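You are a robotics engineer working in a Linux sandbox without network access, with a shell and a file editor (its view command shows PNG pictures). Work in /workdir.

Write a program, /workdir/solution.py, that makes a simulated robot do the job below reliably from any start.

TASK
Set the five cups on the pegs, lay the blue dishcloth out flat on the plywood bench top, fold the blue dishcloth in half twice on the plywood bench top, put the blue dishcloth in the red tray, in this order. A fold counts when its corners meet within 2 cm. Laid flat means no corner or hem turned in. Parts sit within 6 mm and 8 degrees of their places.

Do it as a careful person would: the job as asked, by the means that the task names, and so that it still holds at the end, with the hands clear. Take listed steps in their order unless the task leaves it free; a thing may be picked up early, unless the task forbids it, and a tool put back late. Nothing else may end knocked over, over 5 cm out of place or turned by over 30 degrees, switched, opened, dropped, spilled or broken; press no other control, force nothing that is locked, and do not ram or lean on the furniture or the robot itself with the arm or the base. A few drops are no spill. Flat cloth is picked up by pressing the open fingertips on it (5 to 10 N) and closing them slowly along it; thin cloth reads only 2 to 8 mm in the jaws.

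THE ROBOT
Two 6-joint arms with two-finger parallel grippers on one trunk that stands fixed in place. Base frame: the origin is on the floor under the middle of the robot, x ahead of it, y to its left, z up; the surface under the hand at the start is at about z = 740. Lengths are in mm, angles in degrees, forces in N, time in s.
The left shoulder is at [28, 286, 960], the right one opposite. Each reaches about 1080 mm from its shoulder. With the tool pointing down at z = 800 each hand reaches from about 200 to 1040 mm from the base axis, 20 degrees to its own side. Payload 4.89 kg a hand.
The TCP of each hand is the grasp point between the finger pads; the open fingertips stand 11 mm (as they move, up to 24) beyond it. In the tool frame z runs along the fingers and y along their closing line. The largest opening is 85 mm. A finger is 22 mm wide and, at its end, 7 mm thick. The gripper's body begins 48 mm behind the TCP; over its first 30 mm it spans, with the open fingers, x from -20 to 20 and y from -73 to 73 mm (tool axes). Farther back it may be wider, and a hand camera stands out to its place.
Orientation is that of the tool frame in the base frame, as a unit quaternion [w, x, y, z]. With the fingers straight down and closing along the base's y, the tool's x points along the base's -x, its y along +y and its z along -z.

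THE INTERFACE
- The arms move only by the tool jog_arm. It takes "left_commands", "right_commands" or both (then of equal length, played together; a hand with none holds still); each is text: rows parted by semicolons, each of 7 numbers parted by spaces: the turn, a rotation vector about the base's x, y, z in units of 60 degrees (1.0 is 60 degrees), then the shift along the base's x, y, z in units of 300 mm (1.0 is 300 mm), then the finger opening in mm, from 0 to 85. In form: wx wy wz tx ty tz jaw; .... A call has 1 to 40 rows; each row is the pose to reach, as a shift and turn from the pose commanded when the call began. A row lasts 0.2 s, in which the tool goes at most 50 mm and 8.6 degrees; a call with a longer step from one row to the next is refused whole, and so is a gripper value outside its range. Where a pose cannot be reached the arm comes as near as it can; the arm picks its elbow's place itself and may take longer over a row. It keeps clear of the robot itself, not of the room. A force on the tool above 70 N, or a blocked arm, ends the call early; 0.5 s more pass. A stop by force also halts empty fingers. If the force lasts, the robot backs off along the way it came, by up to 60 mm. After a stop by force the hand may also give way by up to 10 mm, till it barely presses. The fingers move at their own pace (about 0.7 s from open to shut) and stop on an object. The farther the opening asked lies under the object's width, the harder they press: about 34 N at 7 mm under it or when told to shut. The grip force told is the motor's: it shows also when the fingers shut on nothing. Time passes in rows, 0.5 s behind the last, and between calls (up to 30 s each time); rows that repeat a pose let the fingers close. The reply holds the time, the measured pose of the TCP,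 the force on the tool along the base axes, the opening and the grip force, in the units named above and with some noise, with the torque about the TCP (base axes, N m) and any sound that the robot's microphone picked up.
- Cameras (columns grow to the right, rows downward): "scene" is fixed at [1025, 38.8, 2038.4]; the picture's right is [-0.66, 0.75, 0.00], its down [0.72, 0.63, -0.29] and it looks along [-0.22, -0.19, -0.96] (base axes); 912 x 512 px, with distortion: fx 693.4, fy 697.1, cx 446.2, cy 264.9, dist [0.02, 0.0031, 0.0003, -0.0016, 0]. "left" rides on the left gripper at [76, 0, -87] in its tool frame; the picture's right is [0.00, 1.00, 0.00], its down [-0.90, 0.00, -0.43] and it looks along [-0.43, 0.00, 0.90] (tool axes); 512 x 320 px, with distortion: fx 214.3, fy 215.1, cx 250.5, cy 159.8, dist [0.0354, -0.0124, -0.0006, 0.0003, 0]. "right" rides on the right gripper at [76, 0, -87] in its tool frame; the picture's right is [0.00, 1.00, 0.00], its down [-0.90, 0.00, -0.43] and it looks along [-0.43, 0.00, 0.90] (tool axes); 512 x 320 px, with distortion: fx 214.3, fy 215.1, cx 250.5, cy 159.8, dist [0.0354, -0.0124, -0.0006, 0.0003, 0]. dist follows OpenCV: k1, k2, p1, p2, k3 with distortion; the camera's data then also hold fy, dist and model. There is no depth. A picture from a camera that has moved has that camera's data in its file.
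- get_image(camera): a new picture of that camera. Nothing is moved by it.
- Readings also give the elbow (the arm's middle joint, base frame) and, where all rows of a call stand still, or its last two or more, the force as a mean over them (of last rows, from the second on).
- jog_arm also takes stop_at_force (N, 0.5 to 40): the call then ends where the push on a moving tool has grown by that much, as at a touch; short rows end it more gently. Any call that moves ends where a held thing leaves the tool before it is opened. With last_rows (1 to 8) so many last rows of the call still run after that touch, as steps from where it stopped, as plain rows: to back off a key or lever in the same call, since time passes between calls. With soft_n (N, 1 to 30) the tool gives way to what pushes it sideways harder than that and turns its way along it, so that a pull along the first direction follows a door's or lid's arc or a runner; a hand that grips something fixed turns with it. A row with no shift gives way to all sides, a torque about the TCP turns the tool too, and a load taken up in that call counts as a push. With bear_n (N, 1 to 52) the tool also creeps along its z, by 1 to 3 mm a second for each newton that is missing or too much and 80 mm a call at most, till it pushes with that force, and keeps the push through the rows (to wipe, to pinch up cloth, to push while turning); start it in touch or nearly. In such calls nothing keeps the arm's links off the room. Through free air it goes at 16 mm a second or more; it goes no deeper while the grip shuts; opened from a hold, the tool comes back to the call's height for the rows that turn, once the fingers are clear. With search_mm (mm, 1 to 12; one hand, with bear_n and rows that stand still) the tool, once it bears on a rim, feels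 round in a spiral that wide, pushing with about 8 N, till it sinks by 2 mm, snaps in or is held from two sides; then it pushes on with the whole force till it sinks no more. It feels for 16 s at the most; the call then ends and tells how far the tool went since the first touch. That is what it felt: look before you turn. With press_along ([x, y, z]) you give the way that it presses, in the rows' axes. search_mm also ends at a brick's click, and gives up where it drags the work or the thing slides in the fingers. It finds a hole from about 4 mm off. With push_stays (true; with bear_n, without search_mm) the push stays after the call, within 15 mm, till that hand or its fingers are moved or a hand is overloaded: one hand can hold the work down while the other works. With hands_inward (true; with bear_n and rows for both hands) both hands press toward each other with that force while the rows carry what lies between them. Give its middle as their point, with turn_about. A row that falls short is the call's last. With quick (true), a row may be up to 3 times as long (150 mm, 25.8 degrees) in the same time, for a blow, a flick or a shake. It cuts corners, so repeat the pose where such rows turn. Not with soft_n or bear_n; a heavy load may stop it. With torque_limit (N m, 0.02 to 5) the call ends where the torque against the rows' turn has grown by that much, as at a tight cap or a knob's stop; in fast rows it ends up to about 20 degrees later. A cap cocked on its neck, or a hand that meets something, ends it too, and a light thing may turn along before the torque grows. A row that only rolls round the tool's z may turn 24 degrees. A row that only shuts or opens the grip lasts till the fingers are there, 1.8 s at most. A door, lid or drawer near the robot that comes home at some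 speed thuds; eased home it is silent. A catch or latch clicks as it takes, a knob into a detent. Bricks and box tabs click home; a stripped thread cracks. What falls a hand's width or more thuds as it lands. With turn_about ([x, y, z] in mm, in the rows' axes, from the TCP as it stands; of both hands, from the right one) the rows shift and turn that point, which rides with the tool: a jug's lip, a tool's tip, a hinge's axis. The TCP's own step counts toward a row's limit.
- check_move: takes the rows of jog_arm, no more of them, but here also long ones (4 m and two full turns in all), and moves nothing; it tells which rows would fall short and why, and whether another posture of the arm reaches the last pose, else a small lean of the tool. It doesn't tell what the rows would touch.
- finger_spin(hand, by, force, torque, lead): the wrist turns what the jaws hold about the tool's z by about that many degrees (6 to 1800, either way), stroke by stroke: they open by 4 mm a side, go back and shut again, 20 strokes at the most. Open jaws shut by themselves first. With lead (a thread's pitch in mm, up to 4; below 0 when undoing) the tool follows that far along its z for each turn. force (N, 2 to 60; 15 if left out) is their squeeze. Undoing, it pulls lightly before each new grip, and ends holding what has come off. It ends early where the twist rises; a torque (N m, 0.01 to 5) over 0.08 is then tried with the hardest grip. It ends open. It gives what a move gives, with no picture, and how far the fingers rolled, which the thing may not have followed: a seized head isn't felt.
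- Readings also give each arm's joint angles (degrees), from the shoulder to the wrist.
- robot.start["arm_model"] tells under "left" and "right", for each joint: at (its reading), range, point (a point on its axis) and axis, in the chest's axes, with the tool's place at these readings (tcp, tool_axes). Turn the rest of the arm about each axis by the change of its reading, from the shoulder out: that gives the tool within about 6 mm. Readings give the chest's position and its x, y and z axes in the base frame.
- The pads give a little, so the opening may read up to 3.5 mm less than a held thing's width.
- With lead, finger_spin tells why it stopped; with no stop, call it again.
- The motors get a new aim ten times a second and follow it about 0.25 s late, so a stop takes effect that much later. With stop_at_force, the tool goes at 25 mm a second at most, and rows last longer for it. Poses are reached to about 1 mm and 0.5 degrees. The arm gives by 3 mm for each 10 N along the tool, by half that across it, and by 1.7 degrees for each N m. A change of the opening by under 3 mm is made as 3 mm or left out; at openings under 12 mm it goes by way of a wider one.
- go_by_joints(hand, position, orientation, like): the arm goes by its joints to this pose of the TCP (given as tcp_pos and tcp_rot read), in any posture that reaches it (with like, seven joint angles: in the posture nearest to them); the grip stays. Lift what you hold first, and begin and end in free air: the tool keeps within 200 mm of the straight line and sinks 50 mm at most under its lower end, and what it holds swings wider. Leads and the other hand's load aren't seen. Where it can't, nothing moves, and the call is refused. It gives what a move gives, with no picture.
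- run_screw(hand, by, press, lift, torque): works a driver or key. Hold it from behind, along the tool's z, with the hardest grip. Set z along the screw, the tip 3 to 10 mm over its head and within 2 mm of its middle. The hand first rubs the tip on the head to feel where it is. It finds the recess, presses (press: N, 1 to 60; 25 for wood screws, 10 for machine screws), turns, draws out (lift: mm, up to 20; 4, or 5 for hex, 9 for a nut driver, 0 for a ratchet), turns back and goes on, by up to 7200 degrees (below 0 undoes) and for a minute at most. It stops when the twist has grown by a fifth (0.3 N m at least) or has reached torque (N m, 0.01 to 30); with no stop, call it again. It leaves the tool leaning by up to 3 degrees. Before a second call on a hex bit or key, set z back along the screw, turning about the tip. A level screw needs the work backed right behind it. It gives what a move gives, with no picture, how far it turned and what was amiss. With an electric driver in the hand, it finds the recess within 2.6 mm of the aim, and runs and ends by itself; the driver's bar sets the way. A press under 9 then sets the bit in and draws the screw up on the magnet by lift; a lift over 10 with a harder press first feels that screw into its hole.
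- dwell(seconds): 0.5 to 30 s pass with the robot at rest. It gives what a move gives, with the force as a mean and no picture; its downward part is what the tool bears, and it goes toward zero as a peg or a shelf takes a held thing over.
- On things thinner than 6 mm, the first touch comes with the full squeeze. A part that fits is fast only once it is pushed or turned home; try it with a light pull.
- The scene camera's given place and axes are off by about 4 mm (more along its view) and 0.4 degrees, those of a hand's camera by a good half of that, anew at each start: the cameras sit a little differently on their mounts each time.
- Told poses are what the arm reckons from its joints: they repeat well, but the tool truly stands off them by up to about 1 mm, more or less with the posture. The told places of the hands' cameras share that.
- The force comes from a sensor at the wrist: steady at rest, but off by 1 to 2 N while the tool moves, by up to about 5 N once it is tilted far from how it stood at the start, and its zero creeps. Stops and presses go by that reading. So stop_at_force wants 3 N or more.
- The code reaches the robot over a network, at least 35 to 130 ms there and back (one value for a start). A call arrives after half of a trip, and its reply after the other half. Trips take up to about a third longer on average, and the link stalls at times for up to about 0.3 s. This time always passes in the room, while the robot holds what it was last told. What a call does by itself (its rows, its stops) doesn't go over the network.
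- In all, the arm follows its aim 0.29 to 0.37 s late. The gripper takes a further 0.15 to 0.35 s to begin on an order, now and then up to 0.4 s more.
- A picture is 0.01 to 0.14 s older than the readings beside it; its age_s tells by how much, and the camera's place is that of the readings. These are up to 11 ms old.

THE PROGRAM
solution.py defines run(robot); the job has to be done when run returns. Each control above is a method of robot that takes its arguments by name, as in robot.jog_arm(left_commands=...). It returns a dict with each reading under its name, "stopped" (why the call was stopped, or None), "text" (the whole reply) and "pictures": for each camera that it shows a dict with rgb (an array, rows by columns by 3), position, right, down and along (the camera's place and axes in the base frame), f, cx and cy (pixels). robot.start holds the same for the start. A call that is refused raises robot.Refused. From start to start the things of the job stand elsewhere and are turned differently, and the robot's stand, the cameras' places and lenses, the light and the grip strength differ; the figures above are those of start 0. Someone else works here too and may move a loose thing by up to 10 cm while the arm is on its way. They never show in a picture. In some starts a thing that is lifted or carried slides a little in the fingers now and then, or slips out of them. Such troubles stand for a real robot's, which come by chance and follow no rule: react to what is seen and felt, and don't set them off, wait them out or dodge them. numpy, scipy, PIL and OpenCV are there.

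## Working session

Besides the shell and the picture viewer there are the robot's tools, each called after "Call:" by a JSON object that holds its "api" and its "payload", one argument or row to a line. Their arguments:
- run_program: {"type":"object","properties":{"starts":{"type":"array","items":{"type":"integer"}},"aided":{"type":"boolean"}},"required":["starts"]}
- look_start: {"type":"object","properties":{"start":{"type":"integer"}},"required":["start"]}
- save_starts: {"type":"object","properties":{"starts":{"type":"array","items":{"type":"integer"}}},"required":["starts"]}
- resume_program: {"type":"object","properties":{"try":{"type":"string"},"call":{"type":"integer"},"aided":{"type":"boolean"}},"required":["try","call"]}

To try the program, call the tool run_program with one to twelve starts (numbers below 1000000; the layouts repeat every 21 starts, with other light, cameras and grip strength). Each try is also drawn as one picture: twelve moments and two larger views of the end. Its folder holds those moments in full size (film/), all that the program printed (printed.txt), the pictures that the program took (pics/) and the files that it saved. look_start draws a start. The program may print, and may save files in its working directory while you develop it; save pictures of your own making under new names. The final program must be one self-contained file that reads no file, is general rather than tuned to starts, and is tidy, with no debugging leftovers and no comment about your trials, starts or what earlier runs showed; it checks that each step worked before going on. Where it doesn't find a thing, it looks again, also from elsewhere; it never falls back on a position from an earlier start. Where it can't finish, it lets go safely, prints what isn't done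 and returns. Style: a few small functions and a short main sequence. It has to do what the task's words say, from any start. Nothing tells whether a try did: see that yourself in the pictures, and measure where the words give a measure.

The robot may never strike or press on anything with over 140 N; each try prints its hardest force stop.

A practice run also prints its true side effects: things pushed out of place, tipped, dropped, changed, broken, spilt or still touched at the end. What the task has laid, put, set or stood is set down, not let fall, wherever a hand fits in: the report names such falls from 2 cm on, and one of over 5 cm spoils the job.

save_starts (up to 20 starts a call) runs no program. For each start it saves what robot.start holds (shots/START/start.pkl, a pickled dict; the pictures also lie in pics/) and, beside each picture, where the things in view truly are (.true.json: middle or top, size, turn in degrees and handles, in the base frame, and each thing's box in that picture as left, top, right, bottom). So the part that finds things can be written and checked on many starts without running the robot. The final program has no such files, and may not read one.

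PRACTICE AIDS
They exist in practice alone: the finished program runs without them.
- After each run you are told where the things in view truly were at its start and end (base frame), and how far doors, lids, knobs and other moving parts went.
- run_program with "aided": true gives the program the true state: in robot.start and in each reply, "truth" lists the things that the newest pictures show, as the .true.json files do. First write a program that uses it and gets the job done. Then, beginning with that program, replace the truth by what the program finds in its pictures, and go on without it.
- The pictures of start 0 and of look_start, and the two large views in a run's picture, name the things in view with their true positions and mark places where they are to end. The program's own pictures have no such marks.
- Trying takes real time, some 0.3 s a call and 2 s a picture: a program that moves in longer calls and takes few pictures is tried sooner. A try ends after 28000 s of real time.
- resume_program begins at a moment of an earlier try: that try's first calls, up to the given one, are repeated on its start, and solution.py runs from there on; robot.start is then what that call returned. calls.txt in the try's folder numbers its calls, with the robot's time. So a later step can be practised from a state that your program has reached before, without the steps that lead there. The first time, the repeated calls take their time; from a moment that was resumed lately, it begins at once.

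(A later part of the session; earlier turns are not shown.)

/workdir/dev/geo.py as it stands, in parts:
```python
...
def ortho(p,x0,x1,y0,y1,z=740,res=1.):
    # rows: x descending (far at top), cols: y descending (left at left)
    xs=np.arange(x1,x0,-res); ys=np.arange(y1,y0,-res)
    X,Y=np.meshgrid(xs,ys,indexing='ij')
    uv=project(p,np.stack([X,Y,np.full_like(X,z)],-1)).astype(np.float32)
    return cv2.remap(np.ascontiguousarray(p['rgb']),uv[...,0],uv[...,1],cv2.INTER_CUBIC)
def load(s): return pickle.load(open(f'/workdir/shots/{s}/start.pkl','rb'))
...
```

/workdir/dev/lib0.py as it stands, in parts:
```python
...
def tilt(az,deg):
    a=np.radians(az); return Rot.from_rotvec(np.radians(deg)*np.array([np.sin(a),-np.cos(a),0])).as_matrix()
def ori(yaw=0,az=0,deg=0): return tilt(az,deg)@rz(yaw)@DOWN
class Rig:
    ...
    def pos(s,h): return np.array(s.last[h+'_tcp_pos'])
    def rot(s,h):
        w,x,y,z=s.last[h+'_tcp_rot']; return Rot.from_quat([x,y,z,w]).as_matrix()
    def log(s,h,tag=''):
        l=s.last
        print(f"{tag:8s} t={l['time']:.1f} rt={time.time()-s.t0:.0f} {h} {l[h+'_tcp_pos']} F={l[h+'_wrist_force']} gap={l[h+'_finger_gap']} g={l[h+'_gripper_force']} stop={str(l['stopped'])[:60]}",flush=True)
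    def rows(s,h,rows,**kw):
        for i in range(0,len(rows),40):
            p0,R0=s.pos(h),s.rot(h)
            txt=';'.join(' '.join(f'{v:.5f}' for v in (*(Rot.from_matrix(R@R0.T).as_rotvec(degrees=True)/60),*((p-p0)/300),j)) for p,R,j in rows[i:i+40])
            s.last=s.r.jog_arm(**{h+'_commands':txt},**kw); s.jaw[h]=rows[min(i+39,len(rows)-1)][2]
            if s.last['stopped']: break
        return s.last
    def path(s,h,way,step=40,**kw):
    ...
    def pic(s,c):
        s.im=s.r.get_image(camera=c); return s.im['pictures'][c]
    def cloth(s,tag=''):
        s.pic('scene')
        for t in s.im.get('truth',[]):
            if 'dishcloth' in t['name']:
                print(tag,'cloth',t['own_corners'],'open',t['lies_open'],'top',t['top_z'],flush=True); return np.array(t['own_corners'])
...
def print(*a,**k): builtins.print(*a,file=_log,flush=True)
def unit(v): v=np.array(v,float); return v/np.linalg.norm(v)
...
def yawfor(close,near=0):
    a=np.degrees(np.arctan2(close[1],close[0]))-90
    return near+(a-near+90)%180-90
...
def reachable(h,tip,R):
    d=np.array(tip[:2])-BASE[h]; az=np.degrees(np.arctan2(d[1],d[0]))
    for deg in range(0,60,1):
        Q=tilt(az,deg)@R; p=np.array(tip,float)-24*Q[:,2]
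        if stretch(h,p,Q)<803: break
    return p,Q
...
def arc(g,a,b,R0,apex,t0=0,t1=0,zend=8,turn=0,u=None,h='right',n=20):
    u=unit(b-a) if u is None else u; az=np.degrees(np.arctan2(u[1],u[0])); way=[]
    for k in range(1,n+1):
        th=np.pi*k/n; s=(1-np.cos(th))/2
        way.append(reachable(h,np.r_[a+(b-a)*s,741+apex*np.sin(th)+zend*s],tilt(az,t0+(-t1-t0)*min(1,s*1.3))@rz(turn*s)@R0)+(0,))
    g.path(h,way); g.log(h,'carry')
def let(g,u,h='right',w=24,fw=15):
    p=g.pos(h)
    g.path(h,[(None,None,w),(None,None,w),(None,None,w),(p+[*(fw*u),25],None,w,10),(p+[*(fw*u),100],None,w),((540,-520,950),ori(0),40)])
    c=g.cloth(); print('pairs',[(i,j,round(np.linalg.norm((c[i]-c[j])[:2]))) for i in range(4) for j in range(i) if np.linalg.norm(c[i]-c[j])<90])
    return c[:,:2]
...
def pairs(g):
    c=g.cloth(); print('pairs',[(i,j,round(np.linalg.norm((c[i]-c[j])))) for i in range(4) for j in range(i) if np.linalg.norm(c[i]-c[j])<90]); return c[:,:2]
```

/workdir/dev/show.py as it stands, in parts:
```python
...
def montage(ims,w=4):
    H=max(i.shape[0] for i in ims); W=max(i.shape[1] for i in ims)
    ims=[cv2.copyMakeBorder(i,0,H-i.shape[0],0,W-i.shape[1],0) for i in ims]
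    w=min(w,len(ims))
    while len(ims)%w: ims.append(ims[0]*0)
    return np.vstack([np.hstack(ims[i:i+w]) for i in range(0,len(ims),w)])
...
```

View /workdir/dev/z.png

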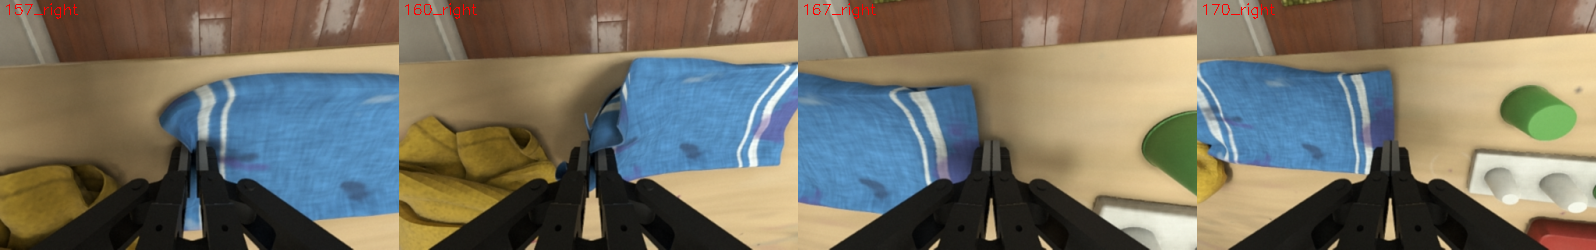

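```bash
cd /workdir; ls; ls dev runs; cat dev/lib0.py
```

```text
dev
pics
runs
shots
solution.py
start0
dev:
e1.py
e10.py
e11.py
e12.py
e13.py
e2.py
e3.py
e4.py
e5.py
e6.py
e7.py
e8.py
e9.py
geo.py
kin.py
lib0.py
m0.png
m1.png
m2.png
m3.png
mont.py
r.sh
show.py
z.png
z.py
z2.py

runs:
003_start14
004_start14
005_start14
006_start14
007_start14
008_start14
009_start14
010_start14
011_start14
012_start14
013_start14
014_start14
015_start14
016_start14
import time, json
import numpy as np, cv2
from scipy.spatial.transform import Rotation as Rot
DOWN=np.diag([-1.,1,-1])
BASE={'left':np.array([60.,420]),'right':np.array([60.,-420])}
def rz(d): return Rot.from_euler('z',d,degrees=True).as_matrix()
def tilt(az,deg):
    a=np.radians(az); return Rot.from_rotvec(np.radians(deg)*np.array([np.sin(a),-np.cos(a),0])).as_matrix()
def ori(yaw=0,az=0,deg=0): return tilt(az,deg)@rz(yaw)@DOWN
class Rig:
    def __init__(s,robot):
        s.r=robot; s.last=robot.start; s.t0=time.time()
        s.jaw={h:(min(85,s.last[h+'_finger_gap']) if s.last[h+'_finger_gap']>9 else 0) for h in BASE}
    def pos(s,h): return np.array(s.last[h+'_tcp_pos'])
    def rot(s,h):
        w,x,y,z=s.last[h+'_tcp_rot']; return Rot.from_quat([x,y,z,w]).as_matrix()
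    def log(s,h,tag=''):
        l=s.last
        print(f"{tag:8s} t={l['time']:.1f} rt={time.time()-s.t0:.0f} {h} {l[h+'_tcp_pos']} F={l[h+'_wrist_force']} gap={l[h+'_finger_gap']} g={l[h+'_gripper_force']} stop={str(l['stopped'])[:60]}",flush=True)
    def rows(s,h,rows,**kw):
        for i in range(0,len(rows),40):
            p0,R0=s.pos(h),s.rot(h)
            txt=';'.join(' '.join(f'{v:.5f}' for v in (*(Rot.from_matrix(R@R0.T).as_rotvec(degrees=True)/60),*((p-p0)/300),j)) for p,R,j in rows[i:i+40])
            s.last=s.r.jog_arm(**{h+'_commands':txt},**kw); s.jaw[h]=rows[min(i+39,len(rows)-1)][2]
            if s.last['stopped']: break
        return s.last
    def path(s,h,way,step=40,**kw):
        p,R,j=s.pos(h),s.rot(h),s.jaw[h]; rows=[]
        for w in way:
            p1=np.array(w[0],float) if w[0] is not None else p
            R1=w[1] if len(w)>1 and w[1] is not None else R
            j=w[2] if len(w)>2 and w[2] is not None else j
            st=w[3] if len(w)>3 else step
            v=Rot.from_matrix(R1@R.T).as_rotvec()
            n=int(max(1,np.ceil(np.linalg.norm(p1-p)/st),np.ceil(np.degrees(np.linalg.norm(v))/7.5)))
            rows+=[(p+(p1-p)*k/n,Rot.from_rotvec(v*k/n).as_matrix()@R,j) for k in range(1,n+1)]
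            p,R=p1,R1
        return s.rows(h,rows,**kw)
    def pic(s,c):
        s.im=s.r.get_image(camera=c); return s.im['pictures'][c]
    def cloth(s,tag=''):
        s.pic('scene')
        for t in s.im.get('truth',[]):
            if 'dishcloth' in t['name']:
                print(tag,'cloth',t['own_corners'],'open',t['lies_open'],'top',t['top_z'],flush=True); return np.array(t['own_corners'])
def pinch(g,h,xy,R,w=36,f=7):
    g.path(h,[((*xy,850),R,w),((*xy,772),R,w)]); g.log(h,'above')
    g.path(h,[((*xy,750),R,w,4)],stop_at_force=4); g.log(h,'touch')
    p=g.pos(h)
    g.rows(h,[(p,R,j) for j in list(np.arange(w,0,-4))+[0,0]],bear_n=f); g.log(h,'shut')
import builtins
_log=open('log.txt','w')
def print(*a,**k): builtins.print(*a,file=_log,flush=True)
def unit(v): v=np.array(v,float); return v/np.linalg.norm(v)
def lean(p,h='right'):
    d=np.array(p[:2])-BASE[h]; r=np.linalg.norm(d); z=p[2] if len(p)>2 else 760
    lim=890-max(0,z-800)*0.25-max(0,z-1000)*0.35
    return tilt(np.degrees(np.arctan2(d[1],d[0])),np.clip((r-lim)/3.3,0,50))
def yawfor(close,near=0):
    a=np.degrees(np.arctan2(close[1],close[0]))-90
    return near+(a-near+90)%180-90
def grab(g,xy,close,w=30,f=7,h='right',near=0,z=0):
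    yaw=yawfor(close,near); R=lean(xy)@ori(yaw); g.yaw=yaw
    g.path(h,[((*xy,840),R,w),((*xy,772),R,w)])
    g.path(h,[((*xy,750),R,w,4)],stop_at_force=3); g.log(h,'touch')
    p=g.pos(h)
    if f: g.rows(h,[(p,R,j) for j in (w,w,w/2,0,0)],bear_n=f)
    else: g.rows(h,[(p+[0,0,z],R,j) for j in (w,w,0,0,0,0)])
    g.log(h,'shut')
def carry(g,pts,step=20,h='right',**kw):
    way=[]
    for p in pts:
        if len(p)>3: g.yaw=p[3]
        way.append((p[:3],lean(p[:3])@ori(g.yaw),0,step))
    g.path(h,way,**kw); g.log(h,'carry')
def drop(g,h='right',w=30):
    p=g.pos(h)
    g.path(h,[(None,None,w),(None,None,w),(p+[0,0,90],None,w),((540,-520,950),ori(0),w)]); return g.cloth()
def spread(g,h='right',w=40,f=3):
    p,R=g.pos(h),g.rot(h)
    g.path(h,[((p[0],p[1],755),R,0,4)],stop_at_force=3); p=g.pos(h)
    g.rows(h,[(p,R,j) for j in (0,w,w,w)],bear_n=f); g.log(h,'spread')
    g.path(h,[(p+[0,0,90],None,w),((540,-520,950),ori(0),w)]); return g.cloth()
def perp(u): return np.array([-u[1],u[0]])
def fold(g,a,b,mode='across',w=36,inset=10,apex=110,t0=0,t1=40,over=0,zend=775,pics=True,h='right',near=0,f=7):
    u=unit(b-a); L=np.linalg.norm(b-a); az=np.degrees(np.arctan2(u[1],u[0]))
    xy=a+inset*u
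    yaw=yawfor(u if mode=='across' else perp(u),near)
    R=tilt(az,t0)@ori(yaw)
    zt=740+24*np.cos(np.radians(t0))+11*abs(np.sin(np.radians(t0)))
    off=-u*24*np.sin(np.radians(t0))
    g.path(h,[((*(xy+off),840),R,w),((*(xy+off),zt+8),R,w)])
    g.path(h,[((*(xy+off),zt-12),R,w,4)],stop_at_force=3); g.log(h,'touch')
    p=g.pos(h)
    g.rows(h,[(p,R,j) for j in (w,w,w/2,0,0)],bear_n=f,press_along=[0,0,-1]); g.log(h,'shut')
    if pics: g.pic(h)
    e=b-u*(inset-over); rows=[]; n=24
    for k in range(1,n+1):
        th=np.pi*k/n; s=(1-np.cos(th))/2
        R=tilt(az,t0+(-t1-t0)*min(1,s*1.3))@ori(yaw)
        tip=np.r_[xy+(e-xy)*s,741+apex*np.sin(th)+(zend-764)*s]
        rows.append((tip-24*R[:,2],R,0))
    for part in (rows[:8],rows[8:16],rows[16:]):
        g.path(h,[(p,R,0) for p,R,_ in part]); g.log(h,'carry')
        if pics: g.cloth()
    p=g.pos(h)
    g.path(h,[(None,None,24),(None,None,24),(None,None,24),(p+[*(20*u),25],None,24,10),(p+[*(20*u),100],None,24),((540,-520,950),ori(0),40)])
    c=g.cloth(); print('pairs',[(i,j,round(np.linalg.norm((c[i]-c[j])[:2]))) for i in range(4) for j in range(i) if np.linalg.norm(c[i]-c[j])<90])
    return c
def stretch(h,p,R):
    z=R[:,2]; w=np.array(p,float)-242*z-np.r_[BASE[h],960]
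    r=np.hypot(w[0],w[1]); az=np.arctan2(w[1],w[0])+(1 if h=='left' else -1)*np.arcsin(134/r)
    f=np.array([np.cos(az),np.sin(az),0]); a=unit(np.cross(z,[-f[1],f[0],0]))
    w=w-100*a
    return np.hypot(w@f,w[2])
def reachable(h,tip,R):
    d=np.array(tip[:2])-BASE[h]; az=np.degrees(np.arctan2(d[1],d[0]))
    for deg in range(0,60,1):
        Q=tilt(az,deg)@R; p=np.array(tip,float)-24*Q[:,2]
        if stretch(h,p,Q)<803: break
    return p,Q
def pick(g,xy,close,w=40,f=7,near=0,h='right',pre=np.eye(3),zc=0):
    R0=ori(yawfor(close,near)); p,R=reachable(h,(*xy,741),pre@R0)
    g.path(h,[(reachable(h,(*xy,820),pre@R0)+(w,)),(p+[0,0,12+zc],R,w)])
    g.path(h,[(p-[0,0,12],R,w,4)],stop_at_force=3); g.log(h,'touch')
    p=g.pos(h)
    g.rows(h,[(p,R,j) for j in (w,w,w/2,0,0)],bear_n=f,press_along=[0,0,-1]); g.log(h,'shut')
    return R0
def arc(g,a,b,R0,apex,t0=0,t1=0,zend=8,turn=0,u=None,h='right',n=20):
    u=unit(b-a) if u is None else u; az=np.degrees(np.arctan2(u[1],u[0])); way=[]
    for k in range(1,n+1):
        th=np.pi*k/n; s=(1-np.cos(th))/2
        way.append(reachable(h,np.r_[a+(b-a)*s,741+apex*np.sin(th)+zend*s],tilt(az,t0+(-t1-t0)*min(1,s*1.3))@rz(turn*s)@R0)+(0,))
    g.path(h,way); g.log(h,'carry')
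def let(g,u,h='right',w=24,fw=15):
    p=g.pos(h)
    g.path(h,[(None,None,w),(None,None,w),(None,None,w),(p+[*(fw*u),25],None,w,10),(p+[*(fw*u),100],None,w),((540,-520,950),ori(0),40)])
    c=g.cloth(); print('pairs',[(i,j,round(np.linalg.norm((c[i]-c[j])[:2]))) for i in range(4) for j in range(i) if np.linalg.norm(c[i]-c[j])<90])
    return c[:,:2]
def rows2(g,tr,**kw):
    n=len(next(iter(tr.values())))
    for i in range(0,n,40):
        a={}
        for h,rows in tr.items():
            p0,R0=g.pos(h),g.rot(h)
            a[h+'_commands']=';'.join(' '.join(f'{v:.5f}' for v in (*(Rot.from_matrix(R@R0.T).as_rotvec(degrees=True)/60),*((p-p0)/300),j)) for p,R,j in rows[i:i+40])
            g.jaw[h]=rows[min(i+39,n-1)][2]
        g.last=g.r.jog_arm(**a,**kw)
        if g.last['stopped']: break
    for h in tr: g.log(h,'two')
def path2(g,way,step=20,**kw):
    cur={h:(g.pos(h),g.rot(h)) for h in way[0]}; tr={h:[] for h in cur}
    for w in way:
        v={h:Rot.from_matrix(w[h][1]@cur[h][1].T).as_rotvec() for h in cur}
        n=int(max(max(1,np.ceil(np.linalg.norm(w[h][0]-cur[h][0])/step),np.ceil(np.degrees(np.linalg.norm(v[h]))/7)) for h in cur))
        for h in cur:
            p,R=cur[h]; tr[h]+=[(p+(w[h][0]-p)*k/n,Rot.from_rotvec(v[h]*k/n).as_matrix()@R,w[h][2]) for k in range(1,n+1)]
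            cur[h]=w[h][:2]
    rows2(g,tr,**kw)
def level(h,xy,close):
    d=np.array(xy)-BASE[h]; n=perp(unit(close)); n*=np.sign(n@d); az=np.degrees(np.arctan2(n[1],n[0]))
    R0=ori(az)
    for deg in range(0,50):
        R=tilt(az,deg)@R0
        if stretch(h,np.r_[xy,800]-24*R[:,2],R)<800: break
    return R
def pick2(g,h,xy,R,w=40,f=7):
    p=np.r_[xy,741+11*np.hypot(*R[:2,2])]-24*R[:,2]
    g.path(h,[(p+[0,0,150],R,w),(p+[0,0,12],R,w)] if 0 else [reachable(h,(*xy,880),R)+(w,),(p+[0,0,50],R,w),(p+[0,0,12],R,w)])
    g.path(h,[(p-[0,0,12],R,w,4)],stop_at_force=3); g.log(h,'touch')
    p=g.pos(h)
    g.rows(h,[(p,R,j) for j in (w,w,w/2,0,0)],bear_n=f,press_along=[0,0,-1]); g.log(h,'shut')
def pairs(g):
    c=g.cloth(); print('pairs',[(i,j,round(np.linalg.norm((c[i]-c[j])))) for i in range(4) for j in range(i) if np.linalg.norm(c[i]-c[j])<90]); return c[:,:2]
```

```bash
cd /workdir; cat dev/geo.py dev/kin.py dev/show.py dev/r.sh; for f in e10 e11 e13; do echo "## $f"; cat dev/$f.py; done
```

```text
import numpy as np,cv2,pickle,json
def K(p): return np.array([[p['f'],0,p['cx']],[0,p.get('fy',p['f']),p['cy']],[0,0,1.]])
def project(p,X):
    X=np.asarray(X,float); d=X-np.array(p['position'])
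    z=d@np.array(p['along']); x=d@np.array(p['right'])/z; y=d@np.array(p['down'])/z
    k1,k2,p1,p2,k3=p['dist']; r=x*x+y*y; g=1+r*(k1+r*(k2+r*k3))
    return np.stack([p['cx']+p['f']*(x*g+2*p1*x*y+p2*(r+2*x*x)),p['cy']+p['fy']*(y*g+p1*(r+2*y*y)+2*p2*x*y)],-1)
def ortho(p,x0,x1,y0,y1,z=740,res=1.):
    # rows: x descending (far at top), cols: y descending (left at left)
    xs=np.arange(x1,x0,-res); ys=np.arange(y1,y0,-res)
    X,Y=np.meshgrid(xs,ys,indexing='ij')
    uv=project(p,np.stack([X,Y,np.full_like(X,z)],-1)).astype(np.float32)
    return cv2.remap(np.ascontiguousarray(p['rgb']),uv[...,0],uv[...,1],cv2.INTER_CUBIC)
def load(s): return pickle.load(open(f'/workdir/shots/{s}/start.pkl','rb'))
def truth(s): return json.load(open(f'/workdir/shots/{s}/pics/000_scene.true.json'))['things']
def loadpic(f):
    p=json.load(open(f[:-4]+'.json')); p['rgb']=cv2.imread(f)[:,:,::-1].copy(); return p
from geo import *
from scipy.spatial.transform import Rotation as Rot
from scipy.optimize import least_squares
M=load(0)['arm_model']
J=[0,1,3,4,5,6]
def fk(h,q):
    m=M[h]; R=np.eye(3); t=np.zeros(3); pts=[]
    for j,a in zip(J,q):
        p=np.array(m['point'][j]); r=Rot.from_rotvec(np.array(m['axis'][j])*np.radians(a-m['at'][j])).as_matrix()
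        pts.append(R@p+t+[0,0,960])
        t=t+R@(p-r@p); R=R@r
    return R@np.array(m['tcp'])+t+[0,0,960], R@np.array(m['tool_axes']).T, pts
def ik(h,p,R,q0=None):
    m=M[h]; q0=np.array([m['at'][j] for j in J]) if q0 is None else q0
    lo=[m['range'][j][0] for j in J]; hi=[m['range'][j][1] for j in J]
    def f(q):
        a,B,_=fk(h,q); return np.r_[a-p,300*Rot.from_matrix(B@R.T).as_rotvec()]
    r=least_squares(f,q0,bounds=(lo,hi)); return r.x,np.linalg.norm(r.fun)
DOWN=np.diag([-1.,1,-1])
def tilt(az,deg):
    a=np.radians(az); return Rot.from_rotvec(np.radians(deg)*np.array([np.sin(a),-np.cos(a),0])).as_matrix()
if __name__=='__main__':
    for h,b in(('left',420),('right',-420)):
      for z in (750,850,1050):
        for tl in (0,20,30,45,60,90):
            az=-40 if h=='left' else 0
            lo,hi=500,1400
            for _ in range(8):
                r=(lo+hi)/2; p=np.array([60+r*np.cos(np.radians(az)),b+r*np.sin(np.radians(az)),z])
                R=tilt(az,tl)@Rot.from_euler('z',az,degrees=True).as_matrix()@DOWN
                q,e=ik(h,p,R)
                if e<1: lo=r;qq=q
                else: hi=r
            print(h,z,tl,round(lo),qq.round())
import sys,glob
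from geo import *
# show.py run [cam filter] : montage; scene pics are drawn as top views
def montage(ims,w=4):
    H=max(i.shape[0] for i in ims); W=max(i.shape[1] for i in ims)
    ims=[cv2.copyMakeBorder(i,0,H-i.shape[0],0,W-i.shape[1],0) for i in ims]
    w=min(w,len(ims))
    while len(ims)%w: ims.append(ims[0]*0)
    return np.vstack([np.hstack(ims[i:i+w]) for i in range(0,len(ims),w)])
if __name__=='__main__':
    d=glob.glob(f'/workdir/runs/{sys.argv[1]}_*')[0]; ims=[]
    lo=int(sys.argv[2]) if len(sys.argv)>2 else 1; hi=int(sys.argv[3]) if len(sys.argv)>3 else 9999
    flt=sys.argv[4] if len(sys.argv)>4 else ''
    for f in sorted(glob.glob(d+'/pics/*.png')):
        n=f.split('/')[-1][:-4]
        if not lo<=int(n.split('_')[0])<=hi or flt not in n: continue
        p=loadpic(f)
        im=ortho(p,560,1070,-780,-140,741,1.6) if 'scene' in n else cv2.resize(p['rgb'],None,fx=.78,fy=.78,interpolation=cv2.INTER_AREA)
        cv2.putText(im,n,(3,14),0,.5,(255,0,0),1); ims.append(im)
    cv2.imwrite('/workdir/dev/z.png',montage(ims)[:,:,::-1])
#!/bin/bash
# r.sh run [first picture] : montage + log
cd /workdir/dev; python3 show.py $1 ${2:-1} ${3:-9999} $4; cat ../runs/$1*/log.txt | sed 's/\.0\b//g' | grep -v "^touch\|^carry"; tail -1 ../runs/$1*/calls.txt
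## e10
def run(robot):
    g=Rig(robot)
    c=g.cloth()[:,:2]; u=unit(c[2]-c[1]); v=unit(c[0]-c[1])
    iu,iv=10,14
    P={'left':c[0]+iu*u-iv*v,'right':c[1]+iu*u+iv*v}
    R={h:level(h,P[h],u) for h in P}
    for h in P: pick2(g,h,P[h],R[h]); g.pic(h)
    D=np.linalg.norm(P['left']-P['right'])
    R={h:rz(8)@R[h] for h in P}
    def at(x,z,j=0): return {h:reachable(h,(x,-440+s*D/2,741+z),R[h])+(j,) for h,s in(('left',1),('right',-1))}
    path2(g,[{h:reachable(h,(*P[h],780),R[h])+(0,) for h in P},at(640,200),at(600,320)],25); g.cloth('hang'); g.pic('left'); g.pic('right')
    path2(g,[at(595,285),at(625,255),at(735,150)],15); g.cloth('half'); g.pic('left'); g.pic('right')
    path2(g,[at(720,120),at(660,50)],15); c=g.cloth('near')[:,:2]; g.pic('left'); g.pic('right')
    Q={'left':c[3]+[iu+8,-iv],'right':c[2]+[iu+8,iv]}
    def to(dx,z,j): return {h:reachable(h,(Q[h][0]+dx,Q[h][1],741+z),R[h])+(j,) for h in Q}
    path2(g,[to(15,18,0),to(0,8,0)],10); pairs(g)
    path2(g,[to(0,8,24)]*3+[to(-10,30,24),to(-10,120,24)],20)
    path2(g,[{'left':(np.array([550,100,1000.]),ori(0),40),'right':(np.array([540,-520,950.]),ori(0),40)}],45); pairs(g)
    g.path('right',[((690,-440,870),ori(0,180,20),85)]); g.pic('right')
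## e11
def run(robot):
    g=Rig(robot); c=g.cloth()[:,:2]; R={h:g.rot(h) for h in BASE}
    Q={'left':c[3]+[2,-5],'right':c[2]+[2,16]}
    def to(dx,z,j): return {h:reachable(h,(Q[h][0]+dx,Q[h][1],741+z),R[h])+(j,) for h in Q}
    path2(g,[to(15,18,0),to(0,8,0)],10); pairs(g)
    path2(g,[to(0,8,30)]*3+[to(0,30,30),to(0,120,30)],20)
    path2(g,[{'left':(np.array([550,100,1000.]),ori(0),40),'right':(np.array([540,-520,950.]),ori(0),40)}],45); c=pairs(g)
    h='right'; u=unit(c[0]-c[1]); v=np.array([u[1],-u[0]])
    a=(c[1]+c[2])/2+55*v+10*u; b=(c[0]+c[3])/2+55*v
    R0=pick(g,a,u,w=44); g.pic(h); arc(g,a,(a+b)/2,R0,0,n=1) if 0 else None
    arc(g,a,b,R0,110,t1=25,u=u,zend=12); g.pic(h); c=let(g,u,fw=5)
    g.path('right',[((690,-380,870),ori(0,180,20),85)]); g.pic('right')
## e13
def run(robot):
    g=Rig(robot); c=g.cloth()[:,:2]
    h='right'; u=unit(c[0]-c[1]); v=np.array([u[1],-u[0]])
    for e,uu,tl,w,ins in (((c[1]+c[2])/2+45*v,u,4,52,18),((c[0]+c[3])/2+45*v,-u,10,52,18)):
        e=e+0
        a=e+ins*uu
        R0=pick(g,a,u,w=w,pre=tilt(90*np.sign(uu[1]),tl)); g.pic(h)
        p=g.pos(h)
        g.path(h,[(p+[0,0,70],None,0)],15); g.cloth('lift'); g.pic(h); g.log(h)
        g.path(h,[(p+[0,0,8],None,0)],15); c2=let(g,u,fw=0,w=w)
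```

```bash
cd /workdir/dev; cat > z.py <<'E'
from geo import *
from show import montage
ims=[]
for s in range(21):
    p=load(s)['pictures']['scene']
    im=ortho(p,560,1200,-800,330,745,2.4)
    cv2.putText(im,str(s),(3,14),0,.5,(255,0,0),1); ims.append(im)
cv2.imwrite('z.png',montage(ims,4)[:,:,::-1])
E
python3 z.py; python3 -c "
import json;d=json.load(open('../shots/0/pics/000_scene.true.json'));
for t in d['things']: print(t)
print({k:v for k,v in d.items() if k!='things'})"
```

```text
{'name': 'cup drainer', 'centre': [729.0, -135.0, 761.0], 'size': [275.0, 60.0, 42.0], 'yaw': -89.0, 'tilt': 0, 'foot_top_z': [740.0, 782.0], 'box': [416, 235, 545, 347]}
{'name': 'green dosing cup', 'centre': [644.0, 54.0, 760.0], 'size': [42.0, 42.0, 40.0], 'yaw': 39.0, 'tilt': 0, 'foot_top_z': [740.0, 780.0], 'box': [572, 309, 595, 332]}
{'name': 'green dosing cup', 'centre': [629.0, -21.0, 760.0], 'size': [42.0, 42.0, 40.0], 'yaw': 103.0, 'tilt': 0, 'foot_top_z': [740.0, 780.0], 'box': [546, 277, 568, 301]}
{'name': 'green dosing cup', 'centre': [772.0, -428.0, 760.0], 'size': [42.0, 42.0, 40.0], 'yaw': -113.0, 'tilt': 0, 'foot_top_z': [740.0, 780.0], 'box': [343, 199, 364, 224]}
{'name': 'green dosing cup', 'centre': [648.0, -202.0, 760.0], 'size': [42.0, 42.0, 40.0], 'yaw': -86.0, 'tilt': 0, 'foot_top_z': [740.0, 780.0], 'box': [469, 225, 490, 249]}
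{'name': 'green dosing cup', 'centre': [651.0, -364.0, 760.0], 'size': [42.0, 42.0, 40.0], 'yaw': 156.0, 'tilt': 0, 'foot_top_z': [740.0, 780.0], 'box': [407, 175, 428, 201]}
{'name': 'blue dishcloth', 'centre': [942.0, -350.0, 757.0], 'corners': [[880.0, -431.0, 754.0], [1009.0, -412.0, 741.0], [1037.0, -254.0, 745.0], [867.0, -304.0, 751.0]], 'top_z': 798.0, 'own_corners': [[910.0, -305.0, 741.0], [880.0, -431.0, 754.0], [956.0, -463.0, 741.0], [1032.0, -296.0, 741.0]], 'lies_open': 0.32, 'box': [272, 248, 366, 371]}
{'name': 'plywood bench top', 'top': [888.0, -336.0, 740.0], 'size': [1713.0, 610.0], 'yaw': -90.0}
{'name': 'cloth tray', 'top': [896.0, -95.0, 744.0], 'size': [214.0, 214.0], 'yaw': -90.0}
{'name': 'white squeeze bottle', 'centre': [748.0, 90.0, 778.0], 'size': [37.0, 37.0, 76.0], 'yaw': -82.0, 'tilt': 0, 'foot_top_z': [740.0, 816.0], 'box': [551, 357, 582, 388]}
{'name': 'purple tip cap', 'centre': [663.0, 187.0, 748.0], 'size': [14.0, 14.0, 16.0], 'yaw': -180.0, 'tilt': 0, 'foot_top_z': [740.0, 756.0], 'box': [629, 371, 638, 379]}
{'name': 'pink nozzle', 'centre': [728.0, 177.0, 757.0], 'size': [26.0, 26.0, 35.0], 'yaw': -180.0, 'tilt': 0, 'foot_top_z': [740.0, 775.0], 'box': [600, 390, 616, 405]}
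{'name': 'black tip cap', 'centre': [663.0, 242.0, 748.0], 'size': [14.0, 14.0, 16.0], 'yaw': -180.0, 'tilt': 0, 'foot_top_z': [740.0, 756.0], 'box': [653, 390, 662, 399]}
{'name': 'white nozzle', 'centre': [728.0, 239.0, 757.0], 'size': [26.0, 26.0, 35.0], 'yaw': 180.0, 'tilt': 0, 'foot_top_z': [740.0, 775.0], 'box': [627, 413, 643, 428]}
{'name': 'purple squeeze bottle', 'centre': [838.0, 90.0, 778.0], 'size': [37.0, 37.0, 76.0], 'yaw': -101.0, 'tilt': 0, 'foot_top_z': [740.0, 816.0], 'box': [521, 395, 551, 425]}
{'name': 'white tip cap', 'centre': [663.0, 297.0, 748.0], 'size': [14.0, 14.0, 16.0], 'yaw': -180.0, 'tilt': 0, 'foot_top_z': [740.0, 756.0], 'box': [677, 410, 687, 419]}
{'time_s': 0.0}
```

View /workdir/dev/z.png

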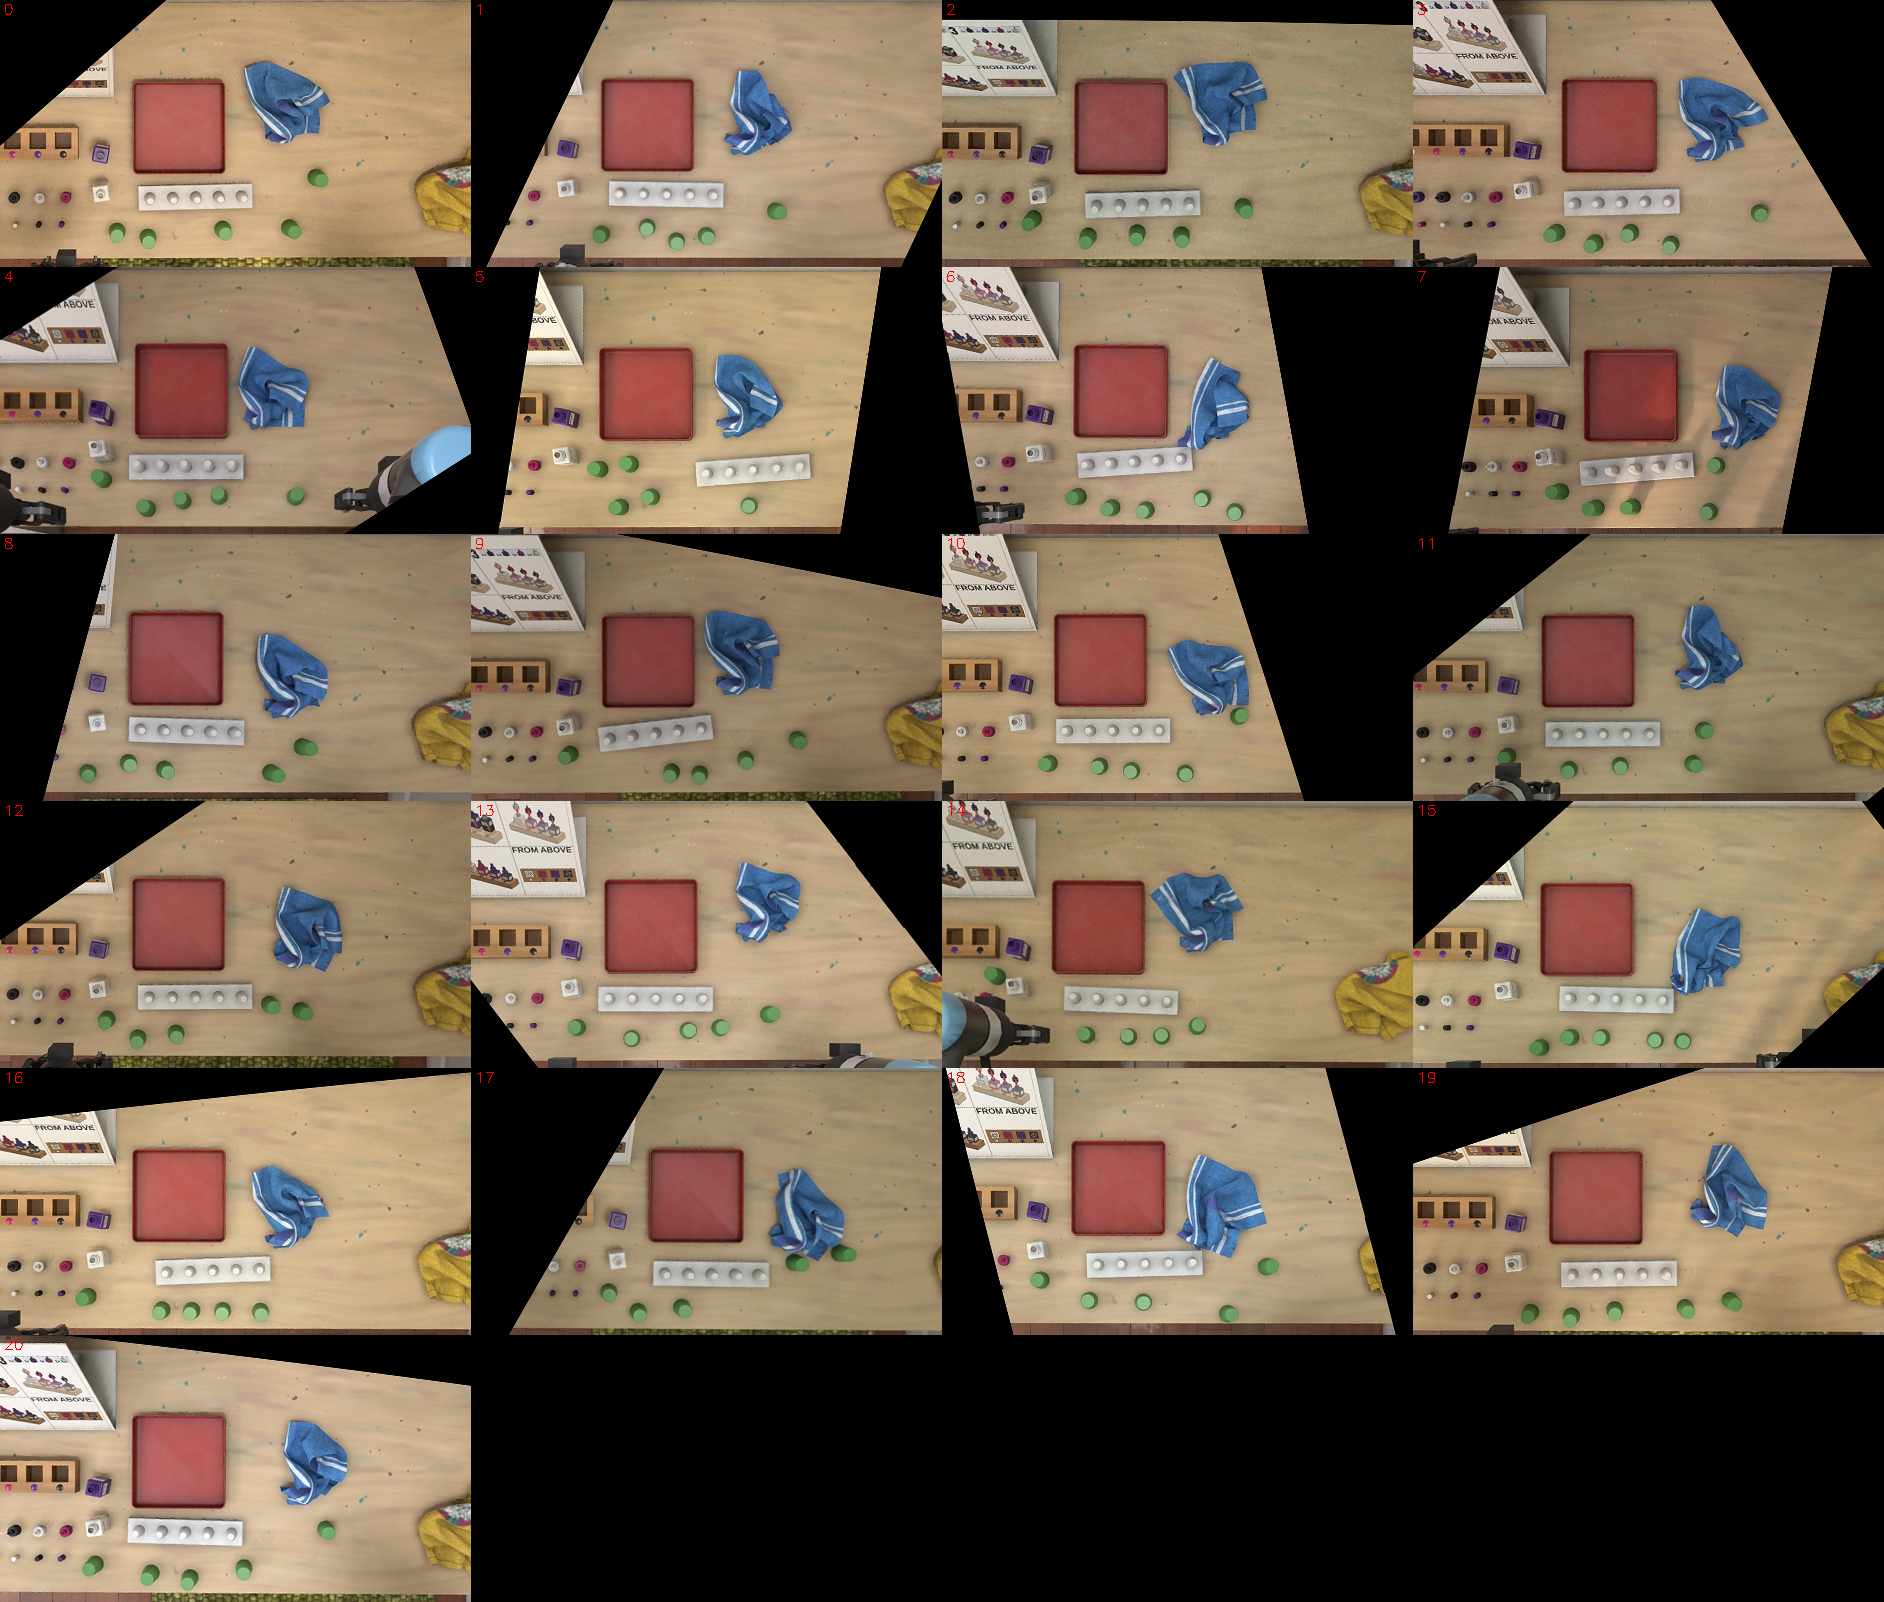

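View /workdir/start0/pics/000_scene.png

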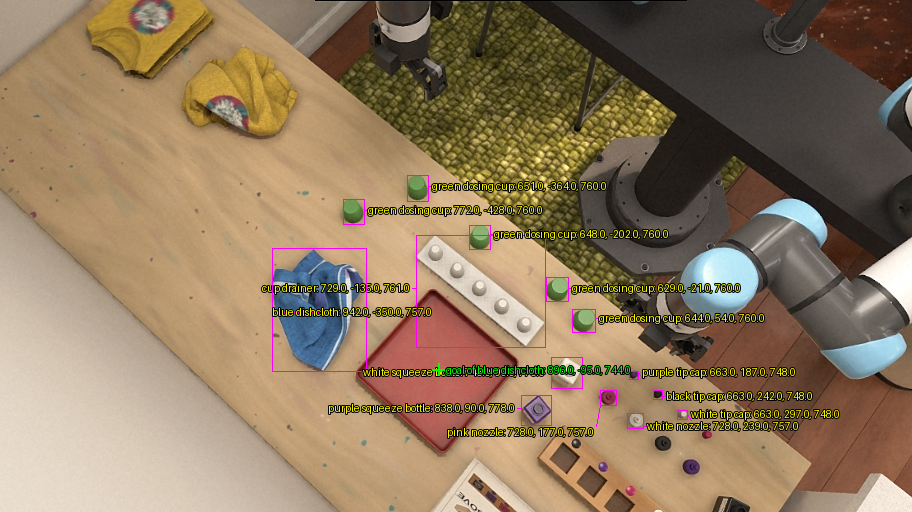

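```bash
cd /workdir/dev; cat >> lib0.py <<'E'
def scoop(g,h,edge,u,w=52,depth=42,tl=5,share=1.,f=7,near=0,n=6):
    az=np.degrees(np.arctan2(u[1],u[0])); R0=tilt(az,tl)@ori(yawfor(u,near)); xy=edge+(depth-w/2)*u
    p,R=reachable(h,(*xy,741),R0)
    g.path(h,[(reachable(h,(*xy,820),R0)+(w,)),(p+[0,0,14],R,w)])
    g.path(h,[(p-[0,0,12],R,w,4)],stop_at_force=3); g.log(h,'touch')
    p=g.pos(h)
    js=[w,w]+list(np.linspace(w,0,n+1)[1:])+[0]
    g.rows(h,[(p+np.r_[u*share*(w-j)/2,0],R,j) for j in js],bear_n=f,press_along=[0,0,-1]); g.log(h,'shut')
    return ori(yawfor(u,near))
def tipof(g,h): return g.pos(h)+24*g.rot(h)[:,2]
E
cat > e14.py <<'E'
def run(robot):
    g=Rig(robot); c=g.cloth()[:,:2]
    h='right'; u=unit(c[0]-c[1]); v=np.array([u[1],-u[0]])
    e=(c[1]+c[2])/2+SIDE*v
    R0=scoop(g,h,e,u,**KW); g.pic(h); g.cloth('shut'); a=tipof(g,h)[:2]
    b=(c[0]+c[3])/2+SIDE*v-OVER*u
    arc(g,a,b,R0,100,t1=20,u=u,zend=14); g.pic(h); pairs(g); c=let(g,u,fw=5,w=30)
    g.path('right',[((690,-380,870),ori(0,180,20),85)]); g.pic('right')
E
(cat lib0.py; echo "SIDE=45;OVER=5;KW=dict(w=52,depth=42,tl=5,share=1.)"; cat e14.py) > ../solution.py
```

```text
(no output)
```

Call:
{"api": "resume_program", "payload": {
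  "try": "014_start14",
  "call": 116,
  "aided": true
}}

```text
start 14: the program ran to its end; ended at 310 s after 13 calls; force stops 0; side effects: none; picture: runs/017_start14/film.png
truly, at the start (base frame, mm): cup drainer middle [723.0, -99.0, 761.0], turned -92.0 degrees; green dosing cup middle [780.0, 202.0, 760.0], turned -180.0 degrees; green dosing cup middle [640.0, -15.0, 760.0], turned 157.0 degrees; green dosing cup middle [636.0, -117.0, 760.0], turned 170.0 degrees; green dosing cup middle [638.0, -197.0, 760.0], turned -165.0 degrees; green dosing cup middle [663.0, -283.0, 760.0], turned -143.0 degrees; blue dishcloth middle [929.0, -295.0, 758.0], its own corners [[879.0, -240.0, 741.0], [873.0, -370.0, 742.0], [950.0, -396.0, 741.0], [980.0, -167.0, 741.0]], 34% lying open; plywood bench top top [888.0, -286.0, 740.0], turned -90.0 degrees; cloth tray top [896.0, -45.0, 744.0], turned -90.0 degrees; white squeeze bottle middle [748.0, 140.0, 778.0], turned -82.0 degrees; purple tip cap middle [663.0, 237.0, 748.0], turned -180.0 degrees; pink nozzle middle [728.0, 227.0, 757.0], turned -180.0 degrees; purple squeeze bottle middle [838.0, 140.0, 778.0], turned -101.0 degrees; black tip cap middle [663.0, 292.0, 748.0], turned -180.0 degrees; white nozzle middle [728.0, 289.0, 757.0], turned 180.0 degrees; white tip cap middle [663.0, 347.0, 748.0], turned -180.0 degrees
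truly, at the end (base frame, mm): cup drainer middle [723.0, -99.0, 761.0], turned -92.0 degrees; green dosing cup middle [780.0, 202.0, 760.0], turned -180.0 degrees; green dosing cup middle [640.0, -15.0, 760.0], turned 157.0 degrees; green dosing cup middle [636.0, -117.0, 760.0], turned 170.0 degrees; green dosing cup middle [638.0, -197.0, 760.0], turned -165.0 degrees; green dosing cup middle [723.0, -98.0, 772.0], turned -142.0 degrees; blue dishcloth middle [664.0, -351.0, 749.0], its own corners [[612.0, -295.0, 742.0], [621.0, -269.0, 741.0], [620.0, -300.0, 772.0], [599.0, -302.0, 743.0]], 26% lying open; plywood bench top top [888.0, -286.0, 740.0], turned -90.0 degrees; cloth tray top [896.0, -45.0, 744.0], turned -90.0 degrees; white squeeze bottle middle [748.0, 140.0, 778.0], turned -82.0 degrees; purple tip cap middle [663.0, 237.0, 748.0], turned -180.0 degrees; pink nozzle middle [728.0, 227.0, 757.0], turned -180.0 degrees; black tip cap middle [663.0, 292.0, 748.0], turned -180.0 degrees; white nozzle middle [728.0, 289.0, 757.0], turned 180.0 degrees; purple squeeze bottle middle [838.0, 140.0, 778.0], turned -101.0 degrees; white tip cap middle [663.0, 347.0, 748.0], turned -180.0 degrees
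```

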